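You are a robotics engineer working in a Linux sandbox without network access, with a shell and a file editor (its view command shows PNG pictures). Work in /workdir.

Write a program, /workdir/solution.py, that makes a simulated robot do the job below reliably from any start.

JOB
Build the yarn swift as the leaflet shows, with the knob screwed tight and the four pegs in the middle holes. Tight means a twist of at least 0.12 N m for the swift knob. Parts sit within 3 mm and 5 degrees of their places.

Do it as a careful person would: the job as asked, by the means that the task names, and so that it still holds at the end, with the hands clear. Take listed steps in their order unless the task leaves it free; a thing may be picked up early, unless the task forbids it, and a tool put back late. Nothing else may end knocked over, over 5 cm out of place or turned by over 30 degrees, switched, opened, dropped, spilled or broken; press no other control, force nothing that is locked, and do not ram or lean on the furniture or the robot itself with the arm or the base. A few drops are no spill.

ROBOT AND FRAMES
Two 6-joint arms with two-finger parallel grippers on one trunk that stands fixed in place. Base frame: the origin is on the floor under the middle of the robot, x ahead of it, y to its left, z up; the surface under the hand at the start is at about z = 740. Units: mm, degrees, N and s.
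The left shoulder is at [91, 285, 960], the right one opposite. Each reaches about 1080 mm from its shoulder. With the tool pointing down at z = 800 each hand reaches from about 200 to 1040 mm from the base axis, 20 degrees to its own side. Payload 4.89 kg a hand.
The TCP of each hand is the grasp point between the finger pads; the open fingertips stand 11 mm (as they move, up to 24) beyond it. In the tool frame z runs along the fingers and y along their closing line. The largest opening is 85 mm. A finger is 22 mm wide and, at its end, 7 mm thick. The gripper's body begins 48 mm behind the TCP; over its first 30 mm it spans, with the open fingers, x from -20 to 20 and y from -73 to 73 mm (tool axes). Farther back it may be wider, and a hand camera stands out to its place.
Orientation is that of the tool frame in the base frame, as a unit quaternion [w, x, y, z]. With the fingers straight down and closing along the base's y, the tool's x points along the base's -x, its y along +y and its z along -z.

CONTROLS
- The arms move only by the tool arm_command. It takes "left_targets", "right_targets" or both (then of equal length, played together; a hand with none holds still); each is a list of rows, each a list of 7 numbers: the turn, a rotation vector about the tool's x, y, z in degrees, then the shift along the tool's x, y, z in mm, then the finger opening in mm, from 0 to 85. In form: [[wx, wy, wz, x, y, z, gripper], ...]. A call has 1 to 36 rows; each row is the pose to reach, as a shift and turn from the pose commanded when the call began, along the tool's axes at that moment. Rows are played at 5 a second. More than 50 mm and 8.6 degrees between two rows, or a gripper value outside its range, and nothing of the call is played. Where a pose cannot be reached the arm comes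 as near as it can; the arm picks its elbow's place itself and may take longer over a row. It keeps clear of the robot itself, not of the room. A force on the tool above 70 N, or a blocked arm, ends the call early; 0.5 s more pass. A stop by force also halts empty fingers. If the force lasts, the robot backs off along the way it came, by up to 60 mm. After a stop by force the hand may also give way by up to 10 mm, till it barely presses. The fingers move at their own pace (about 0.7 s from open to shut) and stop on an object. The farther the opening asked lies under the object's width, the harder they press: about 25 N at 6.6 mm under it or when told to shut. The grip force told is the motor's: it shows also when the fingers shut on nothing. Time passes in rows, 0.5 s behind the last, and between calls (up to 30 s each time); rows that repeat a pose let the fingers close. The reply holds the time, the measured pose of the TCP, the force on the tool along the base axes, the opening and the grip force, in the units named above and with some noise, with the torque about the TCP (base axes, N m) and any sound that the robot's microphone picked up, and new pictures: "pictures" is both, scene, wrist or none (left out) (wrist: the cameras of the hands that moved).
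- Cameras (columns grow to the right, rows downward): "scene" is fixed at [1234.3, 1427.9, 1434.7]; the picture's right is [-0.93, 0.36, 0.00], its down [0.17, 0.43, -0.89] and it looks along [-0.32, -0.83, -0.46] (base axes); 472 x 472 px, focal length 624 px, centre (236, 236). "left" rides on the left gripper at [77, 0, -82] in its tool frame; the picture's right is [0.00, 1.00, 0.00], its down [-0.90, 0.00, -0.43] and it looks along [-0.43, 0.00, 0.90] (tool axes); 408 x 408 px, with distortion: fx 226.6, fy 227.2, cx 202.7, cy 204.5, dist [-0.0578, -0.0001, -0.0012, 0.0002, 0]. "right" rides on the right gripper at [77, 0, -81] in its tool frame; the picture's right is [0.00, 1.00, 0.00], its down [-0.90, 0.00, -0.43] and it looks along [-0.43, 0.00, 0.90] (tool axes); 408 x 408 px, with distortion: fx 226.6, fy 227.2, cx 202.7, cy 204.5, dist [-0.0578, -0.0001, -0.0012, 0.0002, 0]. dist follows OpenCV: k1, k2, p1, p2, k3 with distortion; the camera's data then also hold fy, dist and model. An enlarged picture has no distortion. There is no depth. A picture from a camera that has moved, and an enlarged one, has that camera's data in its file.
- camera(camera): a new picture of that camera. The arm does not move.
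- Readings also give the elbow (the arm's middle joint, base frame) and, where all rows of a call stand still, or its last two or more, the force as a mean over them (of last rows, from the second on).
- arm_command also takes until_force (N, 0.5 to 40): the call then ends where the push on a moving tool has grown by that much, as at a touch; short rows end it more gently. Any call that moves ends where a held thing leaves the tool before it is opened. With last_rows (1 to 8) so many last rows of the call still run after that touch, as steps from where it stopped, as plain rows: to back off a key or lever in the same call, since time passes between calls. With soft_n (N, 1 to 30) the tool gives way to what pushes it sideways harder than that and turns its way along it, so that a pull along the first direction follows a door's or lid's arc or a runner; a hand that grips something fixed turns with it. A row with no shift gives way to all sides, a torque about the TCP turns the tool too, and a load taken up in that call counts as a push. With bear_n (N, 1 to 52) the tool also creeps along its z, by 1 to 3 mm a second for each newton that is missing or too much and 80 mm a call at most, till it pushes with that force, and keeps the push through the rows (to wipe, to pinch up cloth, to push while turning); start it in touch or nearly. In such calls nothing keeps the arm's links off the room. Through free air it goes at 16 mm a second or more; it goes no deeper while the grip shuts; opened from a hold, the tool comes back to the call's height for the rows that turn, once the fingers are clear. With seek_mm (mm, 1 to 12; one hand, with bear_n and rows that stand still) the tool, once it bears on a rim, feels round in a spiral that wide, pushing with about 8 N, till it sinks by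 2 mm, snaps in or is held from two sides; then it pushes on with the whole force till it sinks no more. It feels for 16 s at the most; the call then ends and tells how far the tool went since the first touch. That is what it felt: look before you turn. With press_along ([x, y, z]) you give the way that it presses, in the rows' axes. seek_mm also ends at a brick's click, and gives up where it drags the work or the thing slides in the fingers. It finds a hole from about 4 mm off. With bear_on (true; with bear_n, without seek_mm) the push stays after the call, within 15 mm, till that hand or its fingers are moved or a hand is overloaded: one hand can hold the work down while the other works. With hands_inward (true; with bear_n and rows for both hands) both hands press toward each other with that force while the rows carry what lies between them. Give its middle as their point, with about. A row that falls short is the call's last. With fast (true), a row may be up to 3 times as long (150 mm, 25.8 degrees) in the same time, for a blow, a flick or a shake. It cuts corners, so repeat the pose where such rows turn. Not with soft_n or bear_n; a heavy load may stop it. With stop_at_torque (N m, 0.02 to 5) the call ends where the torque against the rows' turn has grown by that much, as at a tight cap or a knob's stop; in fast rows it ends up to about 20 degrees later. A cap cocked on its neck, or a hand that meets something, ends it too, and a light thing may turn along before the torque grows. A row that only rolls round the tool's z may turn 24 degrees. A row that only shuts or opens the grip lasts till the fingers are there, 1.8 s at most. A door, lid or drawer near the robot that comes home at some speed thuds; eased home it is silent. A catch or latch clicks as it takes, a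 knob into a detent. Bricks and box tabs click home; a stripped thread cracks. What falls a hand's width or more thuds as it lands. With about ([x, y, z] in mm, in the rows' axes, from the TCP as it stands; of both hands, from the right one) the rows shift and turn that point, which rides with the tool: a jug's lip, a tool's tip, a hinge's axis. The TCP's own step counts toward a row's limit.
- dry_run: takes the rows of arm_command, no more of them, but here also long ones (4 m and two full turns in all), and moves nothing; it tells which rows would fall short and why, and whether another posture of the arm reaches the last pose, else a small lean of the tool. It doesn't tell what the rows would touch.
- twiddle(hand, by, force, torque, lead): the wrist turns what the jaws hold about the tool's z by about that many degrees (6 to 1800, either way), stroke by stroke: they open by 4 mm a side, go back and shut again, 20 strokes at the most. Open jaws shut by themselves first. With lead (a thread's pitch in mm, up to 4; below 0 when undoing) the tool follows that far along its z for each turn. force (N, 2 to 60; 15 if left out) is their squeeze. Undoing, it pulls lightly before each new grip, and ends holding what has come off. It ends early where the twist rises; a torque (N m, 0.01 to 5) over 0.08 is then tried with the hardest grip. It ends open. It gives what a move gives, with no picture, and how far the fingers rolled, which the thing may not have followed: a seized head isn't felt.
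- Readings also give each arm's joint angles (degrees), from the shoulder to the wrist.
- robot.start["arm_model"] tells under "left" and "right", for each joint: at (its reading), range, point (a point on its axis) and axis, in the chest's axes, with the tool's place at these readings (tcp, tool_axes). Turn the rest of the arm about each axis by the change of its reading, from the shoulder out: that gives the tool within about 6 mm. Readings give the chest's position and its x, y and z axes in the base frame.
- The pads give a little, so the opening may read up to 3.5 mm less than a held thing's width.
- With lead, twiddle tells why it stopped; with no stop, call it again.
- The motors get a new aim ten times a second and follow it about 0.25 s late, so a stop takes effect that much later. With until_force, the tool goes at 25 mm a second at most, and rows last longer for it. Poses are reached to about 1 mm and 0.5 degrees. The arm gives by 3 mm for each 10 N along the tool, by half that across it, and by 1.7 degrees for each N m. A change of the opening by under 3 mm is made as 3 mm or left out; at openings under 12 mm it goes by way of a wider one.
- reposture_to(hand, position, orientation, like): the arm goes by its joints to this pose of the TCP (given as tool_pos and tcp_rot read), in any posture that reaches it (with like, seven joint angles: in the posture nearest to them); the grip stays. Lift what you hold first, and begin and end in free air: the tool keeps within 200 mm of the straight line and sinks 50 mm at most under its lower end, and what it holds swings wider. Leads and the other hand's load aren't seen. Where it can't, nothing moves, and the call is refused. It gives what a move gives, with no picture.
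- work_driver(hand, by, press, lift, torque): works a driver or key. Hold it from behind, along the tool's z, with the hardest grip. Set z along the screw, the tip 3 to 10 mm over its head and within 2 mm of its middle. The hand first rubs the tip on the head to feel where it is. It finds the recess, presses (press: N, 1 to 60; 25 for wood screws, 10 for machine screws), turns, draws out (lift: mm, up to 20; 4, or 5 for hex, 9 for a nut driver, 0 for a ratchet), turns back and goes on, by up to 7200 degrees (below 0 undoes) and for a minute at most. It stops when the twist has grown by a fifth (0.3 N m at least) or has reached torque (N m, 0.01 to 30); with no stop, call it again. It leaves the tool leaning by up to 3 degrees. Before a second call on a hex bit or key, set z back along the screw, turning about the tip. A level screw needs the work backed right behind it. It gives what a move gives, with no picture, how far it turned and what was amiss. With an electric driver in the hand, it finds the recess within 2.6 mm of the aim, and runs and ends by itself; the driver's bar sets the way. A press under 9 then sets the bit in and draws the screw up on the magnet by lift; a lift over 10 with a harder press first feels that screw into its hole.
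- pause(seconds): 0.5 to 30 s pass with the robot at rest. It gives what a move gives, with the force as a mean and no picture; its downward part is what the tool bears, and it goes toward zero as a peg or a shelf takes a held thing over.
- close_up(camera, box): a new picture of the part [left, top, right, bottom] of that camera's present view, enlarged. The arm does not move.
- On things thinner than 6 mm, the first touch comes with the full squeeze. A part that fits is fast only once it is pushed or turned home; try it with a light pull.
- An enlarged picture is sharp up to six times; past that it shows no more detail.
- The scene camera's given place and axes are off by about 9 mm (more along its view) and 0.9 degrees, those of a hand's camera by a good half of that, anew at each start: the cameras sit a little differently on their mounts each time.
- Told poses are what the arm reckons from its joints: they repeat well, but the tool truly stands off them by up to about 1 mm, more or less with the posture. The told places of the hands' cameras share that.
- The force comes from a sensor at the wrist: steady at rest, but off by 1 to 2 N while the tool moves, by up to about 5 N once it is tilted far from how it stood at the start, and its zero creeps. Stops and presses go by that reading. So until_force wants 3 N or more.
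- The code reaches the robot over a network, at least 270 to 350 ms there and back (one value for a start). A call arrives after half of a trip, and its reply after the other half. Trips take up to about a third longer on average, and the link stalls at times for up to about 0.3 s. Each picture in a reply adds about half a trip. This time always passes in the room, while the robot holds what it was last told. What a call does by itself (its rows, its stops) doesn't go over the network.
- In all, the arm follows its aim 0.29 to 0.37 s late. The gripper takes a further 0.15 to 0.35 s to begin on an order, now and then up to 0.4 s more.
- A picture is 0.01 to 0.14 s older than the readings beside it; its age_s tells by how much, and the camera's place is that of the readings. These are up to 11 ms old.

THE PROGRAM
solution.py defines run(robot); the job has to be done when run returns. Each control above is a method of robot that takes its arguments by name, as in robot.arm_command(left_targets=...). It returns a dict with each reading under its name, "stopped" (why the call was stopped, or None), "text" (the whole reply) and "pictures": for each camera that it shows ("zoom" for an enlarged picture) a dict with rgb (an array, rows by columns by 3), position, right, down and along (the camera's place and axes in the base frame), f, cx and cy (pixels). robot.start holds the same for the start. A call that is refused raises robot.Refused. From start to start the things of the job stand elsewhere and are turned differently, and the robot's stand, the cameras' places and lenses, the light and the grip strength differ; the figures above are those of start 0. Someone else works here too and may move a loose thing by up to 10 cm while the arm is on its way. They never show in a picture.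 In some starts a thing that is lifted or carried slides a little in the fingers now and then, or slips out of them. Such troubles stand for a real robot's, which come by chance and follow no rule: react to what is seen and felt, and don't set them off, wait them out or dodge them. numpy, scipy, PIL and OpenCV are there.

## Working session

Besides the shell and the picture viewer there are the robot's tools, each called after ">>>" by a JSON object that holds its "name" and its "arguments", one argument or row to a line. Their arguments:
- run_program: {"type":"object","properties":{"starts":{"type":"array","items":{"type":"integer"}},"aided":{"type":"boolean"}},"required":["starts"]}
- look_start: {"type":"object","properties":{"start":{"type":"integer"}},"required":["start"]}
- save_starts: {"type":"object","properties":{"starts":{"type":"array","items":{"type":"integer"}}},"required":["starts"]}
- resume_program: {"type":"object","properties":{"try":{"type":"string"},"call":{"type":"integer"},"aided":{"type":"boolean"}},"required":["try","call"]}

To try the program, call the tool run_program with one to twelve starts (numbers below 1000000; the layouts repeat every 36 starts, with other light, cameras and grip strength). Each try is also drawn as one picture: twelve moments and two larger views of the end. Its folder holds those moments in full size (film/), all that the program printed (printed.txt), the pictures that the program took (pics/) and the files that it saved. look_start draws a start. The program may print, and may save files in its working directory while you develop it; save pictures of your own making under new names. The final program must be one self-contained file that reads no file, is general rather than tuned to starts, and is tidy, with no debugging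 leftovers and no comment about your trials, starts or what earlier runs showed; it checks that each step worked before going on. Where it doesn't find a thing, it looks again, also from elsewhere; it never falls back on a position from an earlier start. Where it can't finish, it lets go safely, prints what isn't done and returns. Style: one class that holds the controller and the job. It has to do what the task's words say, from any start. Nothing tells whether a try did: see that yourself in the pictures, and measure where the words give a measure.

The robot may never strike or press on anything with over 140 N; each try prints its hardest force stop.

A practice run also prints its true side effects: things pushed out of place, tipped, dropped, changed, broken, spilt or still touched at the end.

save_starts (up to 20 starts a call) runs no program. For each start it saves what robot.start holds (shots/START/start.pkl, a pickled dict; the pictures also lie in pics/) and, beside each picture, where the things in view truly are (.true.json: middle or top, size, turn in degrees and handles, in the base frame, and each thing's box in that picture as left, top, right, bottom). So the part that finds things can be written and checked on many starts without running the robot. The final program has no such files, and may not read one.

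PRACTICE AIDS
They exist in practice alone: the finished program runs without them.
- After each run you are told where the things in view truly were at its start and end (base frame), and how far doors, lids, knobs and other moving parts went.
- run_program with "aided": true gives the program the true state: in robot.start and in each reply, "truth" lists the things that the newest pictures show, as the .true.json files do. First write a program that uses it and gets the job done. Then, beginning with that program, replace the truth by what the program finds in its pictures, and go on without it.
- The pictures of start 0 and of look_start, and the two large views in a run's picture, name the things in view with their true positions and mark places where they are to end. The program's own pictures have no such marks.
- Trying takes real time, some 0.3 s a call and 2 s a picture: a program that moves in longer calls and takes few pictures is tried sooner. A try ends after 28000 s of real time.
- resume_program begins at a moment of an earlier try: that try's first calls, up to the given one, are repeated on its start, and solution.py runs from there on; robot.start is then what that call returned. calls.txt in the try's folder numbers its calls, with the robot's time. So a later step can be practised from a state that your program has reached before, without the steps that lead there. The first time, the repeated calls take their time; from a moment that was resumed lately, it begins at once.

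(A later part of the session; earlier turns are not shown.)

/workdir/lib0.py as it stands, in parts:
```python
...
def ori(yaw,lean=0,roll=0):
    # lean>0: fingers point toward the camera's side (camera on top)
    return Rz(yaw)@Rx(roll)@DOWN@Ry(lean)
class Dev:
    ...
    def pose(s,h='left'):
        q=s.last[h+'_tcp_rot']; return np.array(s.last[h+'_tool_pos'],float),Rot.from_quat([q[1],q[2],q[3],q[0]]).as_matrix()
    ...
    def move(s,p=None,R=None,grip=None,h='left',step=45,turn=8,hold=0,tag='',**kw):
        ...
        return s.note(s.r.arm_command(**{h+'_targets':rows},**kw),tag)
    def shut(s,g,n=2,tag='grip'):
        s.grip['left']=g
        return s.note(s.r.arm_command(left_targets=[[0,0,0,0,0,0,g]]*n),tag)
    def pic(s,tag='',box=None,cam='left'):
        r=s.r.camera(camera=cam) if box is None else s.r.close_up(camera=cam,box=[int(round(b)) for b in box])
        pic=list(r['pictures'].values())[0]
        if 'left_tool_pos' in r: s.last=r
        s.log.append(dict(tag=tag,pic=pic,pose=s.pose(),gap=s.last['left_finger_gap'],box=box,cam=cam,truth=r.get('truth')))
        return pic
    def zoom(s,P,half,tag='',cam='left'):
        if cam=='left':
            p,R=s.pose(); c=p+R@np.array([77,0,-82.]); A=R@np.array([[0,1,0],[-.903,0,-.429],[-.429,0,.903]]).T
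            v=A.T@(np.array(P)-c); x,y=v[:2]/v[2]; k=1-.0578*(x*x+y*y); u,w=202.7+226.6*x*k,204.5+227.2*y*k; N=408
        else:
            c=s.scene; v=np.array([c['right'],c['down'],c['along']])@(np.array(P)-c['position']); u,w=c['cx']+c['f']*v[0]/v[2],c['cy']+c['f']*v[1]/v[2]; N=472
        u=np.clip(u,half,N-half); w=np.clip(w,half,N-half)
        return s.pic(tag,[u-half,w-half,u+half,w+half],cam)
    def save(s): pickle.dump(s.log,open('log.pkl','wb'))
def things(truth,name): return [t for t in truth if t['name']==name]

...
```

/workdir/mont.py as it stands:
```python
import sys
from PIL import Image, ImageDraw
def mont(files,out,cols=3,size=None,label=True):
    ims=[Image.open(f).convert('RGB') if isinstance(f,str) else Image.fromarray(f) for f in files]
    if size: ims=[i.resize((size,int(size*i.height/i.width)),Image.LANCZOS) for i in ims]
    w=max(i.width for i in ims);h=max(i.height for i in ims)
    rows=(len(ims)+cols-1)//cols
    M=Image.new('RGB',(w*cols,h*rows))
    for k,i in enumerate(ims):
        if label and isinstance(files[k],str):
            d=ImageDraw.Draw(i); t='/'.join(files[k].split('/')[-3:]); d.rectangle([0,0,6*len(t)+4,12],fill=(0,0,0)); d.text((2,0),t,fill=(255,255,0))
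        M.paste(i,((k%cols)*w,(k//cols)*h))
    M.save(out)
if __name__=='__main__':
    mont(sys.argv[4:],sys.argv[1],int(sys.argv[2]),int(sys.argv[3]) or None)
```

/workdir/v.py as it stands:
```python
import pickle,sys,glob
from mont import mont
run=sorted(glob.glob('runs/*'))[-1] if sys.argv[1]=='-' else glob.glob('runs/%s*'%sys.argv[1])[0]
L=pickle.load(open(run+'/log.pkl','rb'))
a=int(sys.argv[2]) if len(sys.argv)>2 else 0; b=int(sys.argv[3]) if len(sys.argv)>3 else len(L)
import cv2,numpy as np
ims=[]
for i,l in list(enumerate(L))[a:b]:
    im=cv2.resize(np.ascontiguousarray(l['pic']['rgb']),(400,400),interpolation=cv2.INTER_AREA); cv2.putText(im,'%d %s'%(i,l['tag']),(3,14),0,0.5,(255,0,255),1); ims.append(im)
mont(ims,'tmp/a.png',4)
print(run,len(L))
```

```bash
cd /workdir; python3 v.py -; head -32 $(ls -d runs/* | tail -1)/printed.txt | cut -c1-200; cat $(ls -d runs/* | tail -1)/calls.txt | tail -3
```

```text
[]
 t 72.2 p [949.3, 589.7, 859.1] F [-1.9, 1.1, 0.3] T [-0.11, -0.21, 0.06] gap 46.4 0.1 stop None
[]
[]
Traceback (most recent call last):
  File "solution.py", line 82, in run
    a=tru(d,'swift arm',0); print(a); c=np.array(a['centre'])
  File "solution.py", line 76, in tru
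    return [t for t in T if t['name']==name and (tilt is None or abs(t['tilt']-tilt)<45)][0]
           ~~~~~~~~~~~~~~~~~~~~~~~~~~~~~~~~~~~~~~~~~~~~~~~~~~~~~~~~~~~~~~~~~~~~~~~~~~~~~~^^^
IndexError: list index out of range
49 73.0 s camera
50 73.5 s camera
51 74.0 s cameraTraceback (most recent call last):
  File "/workdir/v.py", line 10, in <module>
    mont(ims,'tmp/a.png',4)
    ~~~~^^^^^^^^^^^^^^^^^^^
  File "/workdir/mont.py", line 6, in mont
    w=max(i.width for i in ims);h=max(i.height for i in ims)
ValueError: max() iterable argument is empty
```

```bash
cd /workdir; python3 - <<'EOF'
import pickle
for r in ('004','005'):
    L=pickle.load(open(f'runs/{r}_start0/log.pkl','rb'))
    for l in L: print(r,l['tag'],l['cam'],None if l['truth'] is None else [t['name'] for t in l['truth']])
print([t for t in L[0]['truth']])
EOF
ls runs/005_start0/pics | tr '\n' ' '
```

```text
004 prebush left ['swift base', 'nylon bush', 'swift arm', 'swift arm', 'brass collar', 'swift peg', 'swift peg', 'swift peg', 'swift peg', 'swift knob', 'swift peg board']
004 prebush scene ['swift base', 'nylon bush', 'swift arm', 'swift arm', 'brass collar', 'swift peg', 'swift peg', 'swift peg', 'swift peg', 'swift knob', 'swift peg board']
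004 held left ['swift base', 'nylon bush', 'swift arm', 'swift arm', 'brass collar', 'swift peg', 'swift peg', 'swift peg', 'swift peg', 'swift knob', 'swift peg board']
004 over left ['swift base', 'nylon bush', 'swift arm', 'swift arm', 'brass collar', 'swift peg', 'swift peg', 'swift peg', 'swift peg', 'swift knob', 'swift peg board', 'swift arm board', 'yarn swift leaflet']
004 over scene ['swift base', 'nylon bush', 'swift arm', 'swift arm', 'brass collar', 'swift peg', 'swift peg', 'swift peg', 'swift peg', 'swift knob', 'swift peg board', 'swift arm board', 'yarn swift leaflet']
004 down left ['swift base', 'nylon bush', 'swift arm', 'swift arm', 'brass collar', 'swift peg', 'swift peg', 'swift peg', 'swift peg', 'swift knob', 'swift peg board', 'swift arm board', 'yarn swift leaflet']
004 down scene ['swift base', 'nylon bush', 'swift arm', 'swift arm', 'brass collar', 'swift peg', 'swift peg', 'swift peg', 'swift peg', 'swift knob', 'swift peg board', 'swift arm board', 'yarn swift leaflet']
004 on left ['swift base', 'nylon bush', 'swift arm', 'swift arm', 'brass collar', 'swift peg', 'swift peg', 'swift peg', 'swift peg', 'swift knob', 'swift peg board', 'yarn swift leaflet', 'swift arm board']
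004 on scene ['swift base', 'nylon bush', 'swift arm', 'swift arm', 'brass collar', 'swift peg', 'swift peg', 'swift peg', 'swift peg', 'swift knob', 'swift peg board', 'yarn swift leaflet', 'swift arm board']
004 prearm left ['swift base', 'nylon bush', 'swift arm', 'swift arm', 'brass collar', 'swift peg', 'swift peg', 'swift peg', 'swift peg', 'swift knob', 'swift arm board']
004 prearm scene ['swift base', 'nylon bush', 'swift arm', 'swift arm', 'brass collar', 'swift peg', 'swift peg', 'swift peg', 'swift peg', 'swift knob', 'swift arm board']
004 atarm left ['swift base', 'nylon bush', 'swift arm', 'swift arm', 'brass collar', 'swift peg', 'swift peg', 'swift peg', 'swift peg', 'swift knob', 'swift arm board']
004 atarm scene ['swift base', 'nylon bush', 'swift arm', 'swift arm', 'brass collar', 'swift peg', 'swift peg', 'swift peg', 'swift peg', 'swift knob', 'swift arm board']
004 grip left ['swift base', 'nylon bush', 'swift arm', 'swift arm', 'brass collar', 'swift peg', 'swift peg', 'swift peg', 'swift peg', 'swift knob', 'swift arm board']
004 grip scene ['swift base', 'nylon bush', 'swift arm', 'swift arm', 'brass collar', 'swift peg', 'swift peg', 'swift peg', 'swift peg', 'swift knob', 'swift arm board']
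004 lift left ['swift base', 'nylon bush', 'swift arm', 'swift arm', 'brass collar', 'swift peg', 'swift peg', 'swift peg', 'swift peg', 'swift knob', 'swift arm board']
004 lift scene ['swift base', 'nylon bush', 'swift arm', 'swift arm', 'brass collar', 'swift peg', 'swift peg', 'swift peg', 'swift peg', 'swift knob', 'swift arm board']
004 lift left ['swift base', 'nylon bush', 'swift arm', 'swift arm', 'brass collar', 'swift peg', 'swift peg', 'swift peg', 'swift peg', 'swift knob', 'swift arm board']
004 lift scene ['swift base', 'nylon bush', 'swift arm', 'swift arm', 'brass collar', 'swift peg', 'swift peg', 'swift peg', 'swift peg', 'swift knob', 'swift arm board']
005 prearm left ['swift base', 'nylon bush', 'swift arm', 'swift arm', 'brass collar', 'swift peg', 'swift peg', 'swift peg', 'swift peg', 'swift knob', 'swift arm board']
005 grip left ['swift base', 'nylon bush', 'swift arm', 'swift arm', 'brass collar', 'swift peg', 'swift peg', 'swift peg', 'swift peg', 'swift knob', 'swift arm board']
005 grip scene ['swift base', 'nylon bush', 'swift arm', 'swift arm', 'brass collar', 'swift peg', 'swift peg', 'swift peg', 'swift peg', 'swift knob', 'swift arm board']
005 lift left ['swift base', 'nylon bush', 'swift arm', 'swift arm', 'brass collar', 'swift peg', 'swift peg', 'swift peg', 'swift peg', 'swift knob', 'swift arm board']
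005 lift scene ['swift base', 'nylon bush', 'swift arm', 'swift arm', 'brass collar', 'swift peg', 'swift peg', 'swift peg', 'swift peg', 'swift knob', 'swift arm board']
005 carried left ['swift base', 'nylon bush', 'swift arm', 'swift arm', 'brass collar', 'swift peg', 'swift peg', 'swift peg', 'swift peg', 'swift knob', 'swift arm board']
005 carried scene ['swift base', 'nylon bush', 'swift arm', 'swift arm', 'brass collar', 'swift peg', 'swift peg', 'swift peg', 'swift peg', 'swift knob', 'swift arm board']
005 staged left []
005 staged scene []
005 grip2 left []
005 grip2 scene []
005 dragged left []
005 dragged scene []
005 free left []
005 free scene []
[{'name': 'swift base', 'centre': [832.0, 268.0, 780.0], 'size': [152.0, 152.0, 81.0], 'yaw': -156.0, 'tilt': 0, 'foot_top_z': [740.0, 821.0]}, {'name': 'nylon bush', 'centre': [832.0, 268.0, 779.0], 'size': [40.0, 40.0, 14.0], 'yaw': -131.0, 'tilt': 0, 'foot_top_z': [772.0, 786.0]}, {'name': 'swift arm', 'centre': [1105.0, 527.0, 758.0], 'size': [380.0, 32.0, 18.0], 'yaw': -60.0, 'tilt': 0, 'foot_top_z': [749.0, 767.0]}, {'name': 'swift arm', 'centre': [1047.0, 493.0, 758.0], 'size': [380.0, 32.0, 18.0], 'yaw': -60.0, 'tilt': 180, 'foot_top_z': [749.0, 767.0]}, {'name': 'brass collar', 'centre': [505.0, 125.0, 764.0], 'size': [26.0, 26.0, 9.0], 'yaw': -131.0, 'tilt': 0, 'foot_top_z': [760.0, 769.0]}, {'name': 'swift peg', 'centre': [606.0, 135.0, 810.0], 'size': [19.0, 19.0, 131.0], 'yaw': -131.0, 'tilt': 0, 'foot_top_z': [744.0, 875.0]}, {'name': 'swift peg', 'centre': [610.0, 70.0, 810.0], 'size': [19.0, 19.0, 131.0], 'yaw': -131.0, 'tilt': 0, 'foot_top_z': [744.0, 875.0]}, {'name': 'swift peg', 'centre': [546.0, 65.0, 810.0], 'size': [19.0, 19.0, 131.0], 'yaw': -131.0, 'tilt': 0, 'foot_top_z': [744.0, 875.0]},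 {'name': 'swift peg', 'centre': [550.0, 1.0, 810.0], 'size': [19.0, 19.0, 131.0], 'yaw': -131.0, 'tilt': 0, 'foot_top_z': [744.0, 875.0]}, {'name': 'swift knob', 'centre': [466.0, 79.0, 771.0], 'size': [32.0, 32.0, 22.0], 'yaw': -131.0, 'tilt': 0, 'foot_top_z': [760.0, 782.0]}, {'name': 'swift arm board', 'centre': [1076.0, 510.0, 744.0], 'size': [130.0, 350.0, 9.0], 'yaw': -150.0, 'tilt': 0, 'foot_top_z': [740.0, 749.0]}]
026_left.json 026_left.png 030_left.json 030_left.png 031_zoom.json 031_zoom.png 033_left.json 033_left.png 034_zoom.json 034_zoom.png 037_left.json 037_left.png 038_zoom.json 038_zoom.png 043_left.json 043_left.png 044_zoom.json 044_zoom.png 049_left.json 049_left.png 050_zoom.json 050_zoom.png 053_left.json 053_left.png 054_zoom.json 054_zoom.png 057_left.json 057_left.png 058_zoom.json 058_zoom.png 
```

View /workdir/runs/007_start0/film.png

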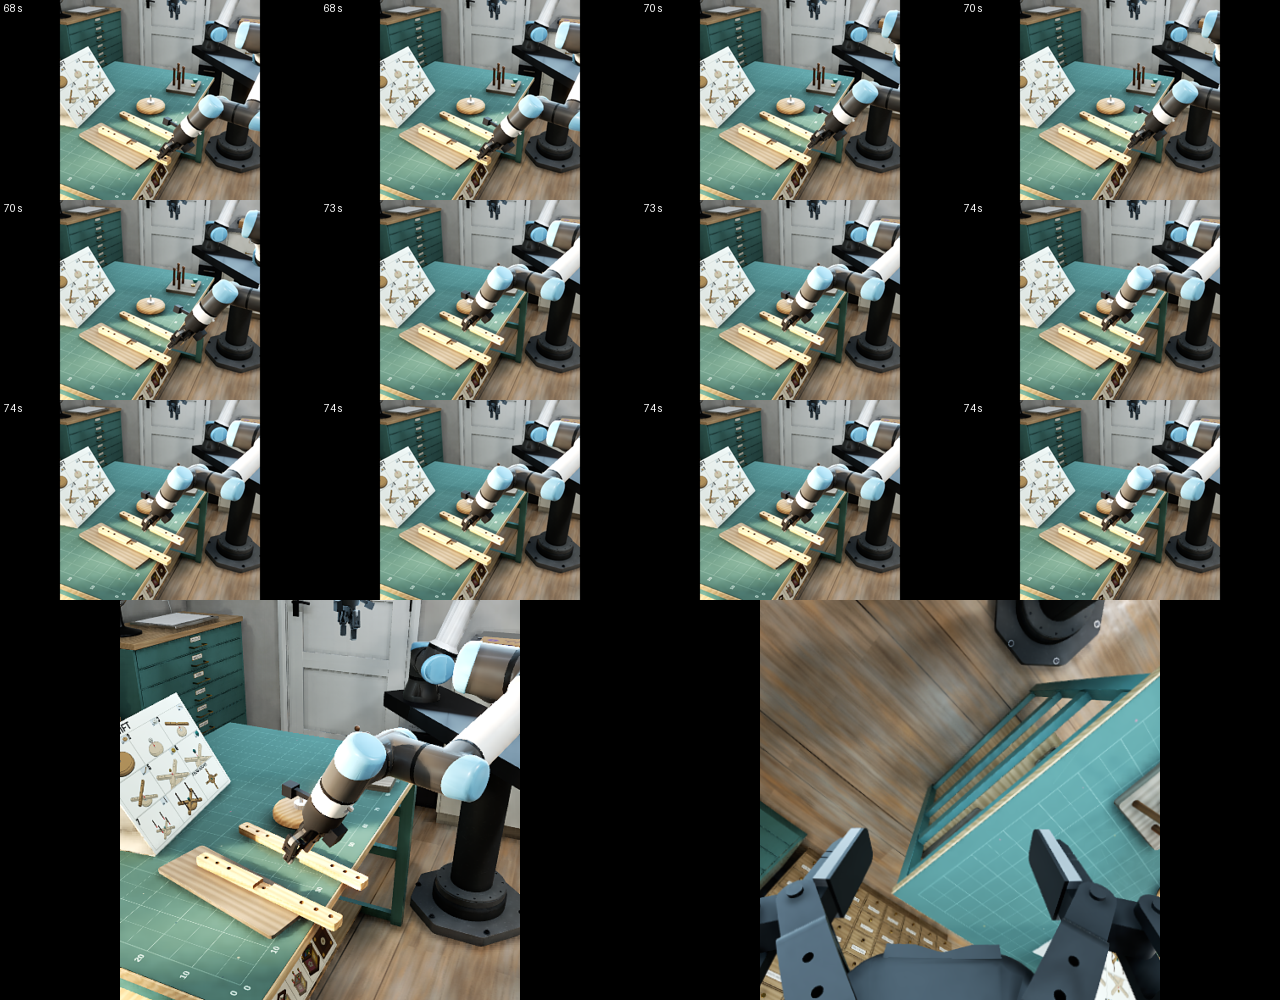

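```bash
cd /workdir; cat > vis0.py <<'EOF'
import numpy as np, cv2, pickle
from scipy.spatial.transform import Rotation as Rot
from scipy.optimize import least_squares
from scipy import ndimage as ndi
HALF=0.5
def cam(pic,cal=np.zeros(6)):
    A0=np.array([pic['right'],pic['down'],pic['along']],float)
    u,_,vt=np.linalg.svd(A0); A0=u@vt
    return np.array(pic['position'])+A0.T@cal[:3], Rot.from_rotvec(cal[3:],degrees=True).as_matrix()@A0
def proj(pic,P,cal=np.zeros(6),half=None):
    C,A=cam(pic,cal); v=(np.asarray(P,float)-C)@A.T
    x,y=v[...,0]/v[...,2],v[...,1]/v[...,2]
    if 'dist' in pic:
        k1,k2,p1,p2,k3=pic['dist']; r=x*x+y*y; k=1+r*(k1+r*(k2+r*k3))
        x,y=x*k+2*p1*x*y+p2*(r+2*x*x),y*k+p1*(r+2*y*y)+2*p2*x*y
    h=HALF if half is None else half
    return np.stack([pic['cx']+pic['f']*x-h,pic['cy']+pic.get('fy',pic['f'])*y-h],-1)
def ortho(pic,c,z,size,res,yaw=0,cal=np.zeros(6),half=None):
    a=np.radians(yaw); ex=np.array([np.cos(a),np.sin(a),0]); ey=np.array([np.sin(a),-np.cos(a),0])
    i=(np.arange(int(size[0]/res)+1)*res-size[0]/2); j=(np.arange(int(size[1]/res)+1)*res-size[1]/2)
    P=np.array([c[0],c[1],z])+i[None,:,None]*ex+j[:,None,None]*ey
    uv=proj(pic,P,cal,half).astype(np.float32)
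    return cv2.remap(np.ascontiguousarray(pic['rgb']),uv[...,0],uv[...,1],cv2.INTER_CUBIC)
def load(run):
    import glob
    return pickle.load(open(glob.glob('runs/%s*'%run)[0]+'/log.pkl','rb'))
EOF
python3 - <<'EOF'
from vis0 import *
L=load('003')
# half-pixel convention: compare zoom and full pictures
for a,b,c,z in ((3,4,(832,268),800),(5,6,(832,268),800),(7,8,(832,268),800),(9,10,(832,268),800),(18,19,(548,175),774),(18,20,(505,125),769),(18,21,(466,79),782)):
    F,Z=L[a]['pic'],L[b]['pic']
    uu,vv=np.meshgrid(np.arange(408.),np.arange(408.))
    C,A=cam(Z); d=np.stack([(uu+.5-Z['cx'])/Z['f'],(vv+.5-Z['cy'])/Z['f'],np.ones_like(uu)],-1)@A
    uv=proj(F,C+200*d).astype(np.float32)
    w=cv2.remap(F['rgb'],uv[...,0],uv[...,1],cv2.INTER_CUBIC)
    g1=cv2.GaussianBlur(Z['rgb'].astype(np.float32).mean(2),(0,0),4); g2=cv2.GaussianBlur(w.astype(np.float32).mean(2),(0,0),2)
    M=np.eye(2,3,dtype=np.float32); cc,M=cv2.findTransformECC(g1,g2,M,cv2.MOTION_TRANSLATION)
    print(cc,M[:,2]*F['f']/Z['f'],Z['position']-F['position'])
EOF
```

```text
0.928852815511007 [-0.00078721 -0.4680672 ] [-0.1  0.  -0.3]
0.9363148771406932 [ 0.086539   -0.06004509] [0. 0. 0.]
0.9306217584968812 [0.09117546 0.07966658] [-0.1  0.   0. ]
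0.9696836607884407 [0.13546324 0.15208602] [ 0.  -0.1  0. ]
0.982321022431221 [0.04005338 0.09206528] [0.1 0.  0. ]
0.9645313829604438 [ 0.16371277 -0.08209136] [0.1 0.  0. ]
0.9761002349707804 [ 0.17780277 -0.03637575] [0.1 0.  0. ]
```

```bash
cd /workdir; python3 - <<'EOF'
from vis0 import *
from PIL import Image
L=load('005'); M=load('003')
def grid(im,size,res,step=10):
    im=im.copy()
    for x in np.arange(-int(size[0]/2/step)*step,size[0]/2,step):
        u=int(round((x+size[0]/2)/res)); cv2.line(im,(u,0),(u,14 if x%50==0 else 7),(255,0,255),1)
    for x in np.arange(-int(size[1]/2/step)*step,size[1]/2,step):
        u=int(round((x+size[1]/2)/res)); cv2.line(im,(0,u),(14 if x%50==0 else 7,u),(255,0,255),1)
    return im
S=(420,150)
ims=[grid(ortho(L[0]['pic'],(1076,510),767,S,.3,-60),S,.3),grid(ortho(L[7]['pic'],(902,444),758,S,.3,-60),S,.3),grid(ortho(L[13]['pic'],(1011,554),767,S,.3,-60),S,.3)]
Image.fromarray(np.vstack(ims)).save('tmp/a.png')
EOF
```

```text
(no output)
```

View /workdir/tmp/a.png

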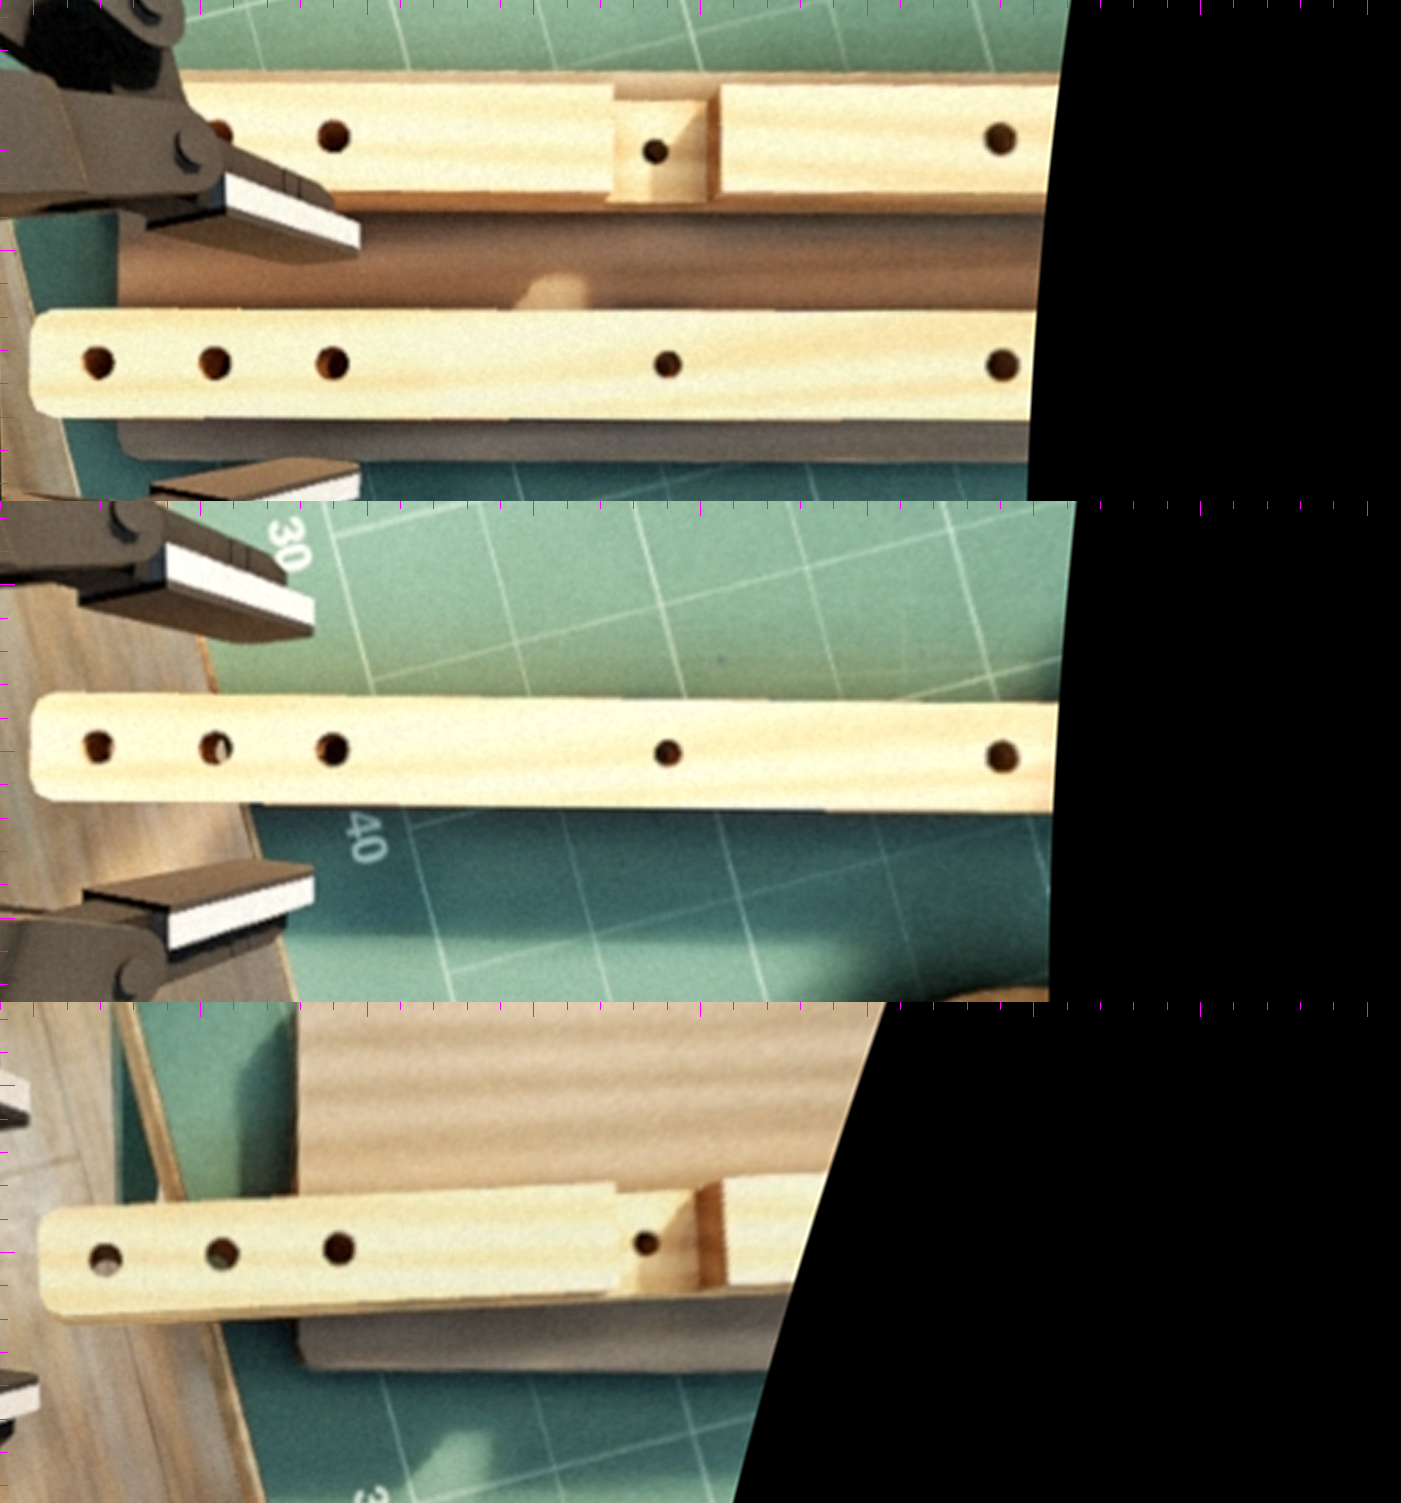

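```bash
cd /workdir; python3 - <<'EOF'
s=open('lib0.py').read()
s=s.replace("    def shut(s,g","""    def go(s,p,yaw,lean=0,roll=0,grip=None,hold=2):
        p0,R0=s.pose(); y=R0[:,1]; y0=np.degrees(np.arctan2(-y[0],y[1]))
        q=s.last['left_joint angles']; ref=q[6]-q[0]; y0=ref+(y0-ref+180)%360-180
        if abs(yaw-y0)>150: s.move((p0+p)/2,ori((yaw+y0)/2,lean/2),grip)
        return s.move(p,ori(yaw,lean,roll),grip,hold=hold)
    def shut(s,g""")
open('lib0.py','w').write(s)
EOF
cat > exp.py <<'EOF'
def run(robot):
    d=Dev(robot); T=robot.start['truth']; d.scene=robot.start['pictures']['scene']
    d.log.append(dict(tag='start',pic=d.scene,truth=T,pose=d.pose(),cam='scene'))
    try:
        d.move([380,-420,1080],h='right')
        b=np.array(things(T,'swift base')[0]['centre']); board=things(T,'swift peg board')[0]; by=board['yaw']
        for p in ((520,200,1040),(740,360,1040),(900,560,1040)):
            d.go(np.array(p),130,25); d.pic('survey')
        arm=things(T,'swift arm'); c=(np.array(arm[0]['centre'])+arm[1]['centre'])/2
        y=np.radians(arm[0]['yaw']); dd=np.array([np.cos(y),np.sin(y),0]); n=np.array([-dd[1],dd[0],0])
        d.go(c-110*dd-60*n+[0,0,120],arm[0]['yaw']+180,30,-10); d.pic('arms')
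        for dx,dy,z,yaw,lean in ((0,0,870,150,30),(-20,20,940,80,0),(0,0,860,0,0),(-40,30,900,-70,0),(-60,0,930,20,-20)):
            d.go(np.array([b[0]+dx,b[1]+dy,z]),yaw,lean); d.pic('base'); d.zoom([b[0],b[1],815],40,'spindle')
        b=np.array(things(T,'brass collar')[0]['centre'])
        d.go(np.array([b[0],b[1],930]),by+90,0); d.pic('board')
        for n in ('nylon bush','brass collar','swift knob'):
            d.zoom(things(T,n)[0]['centre'],40,n)
        b=np.array(board['centre'])
        d.go(np.array([b[0],b[1],930]),by+90,-25); d.pic('board')
        d.go(np.array([b[0],b[1],930]),by+180,0); d.pic('board')
    finally: d.save()
EOF
cat lib0.py exp.py > solution.py
```

```text
(no output)
```

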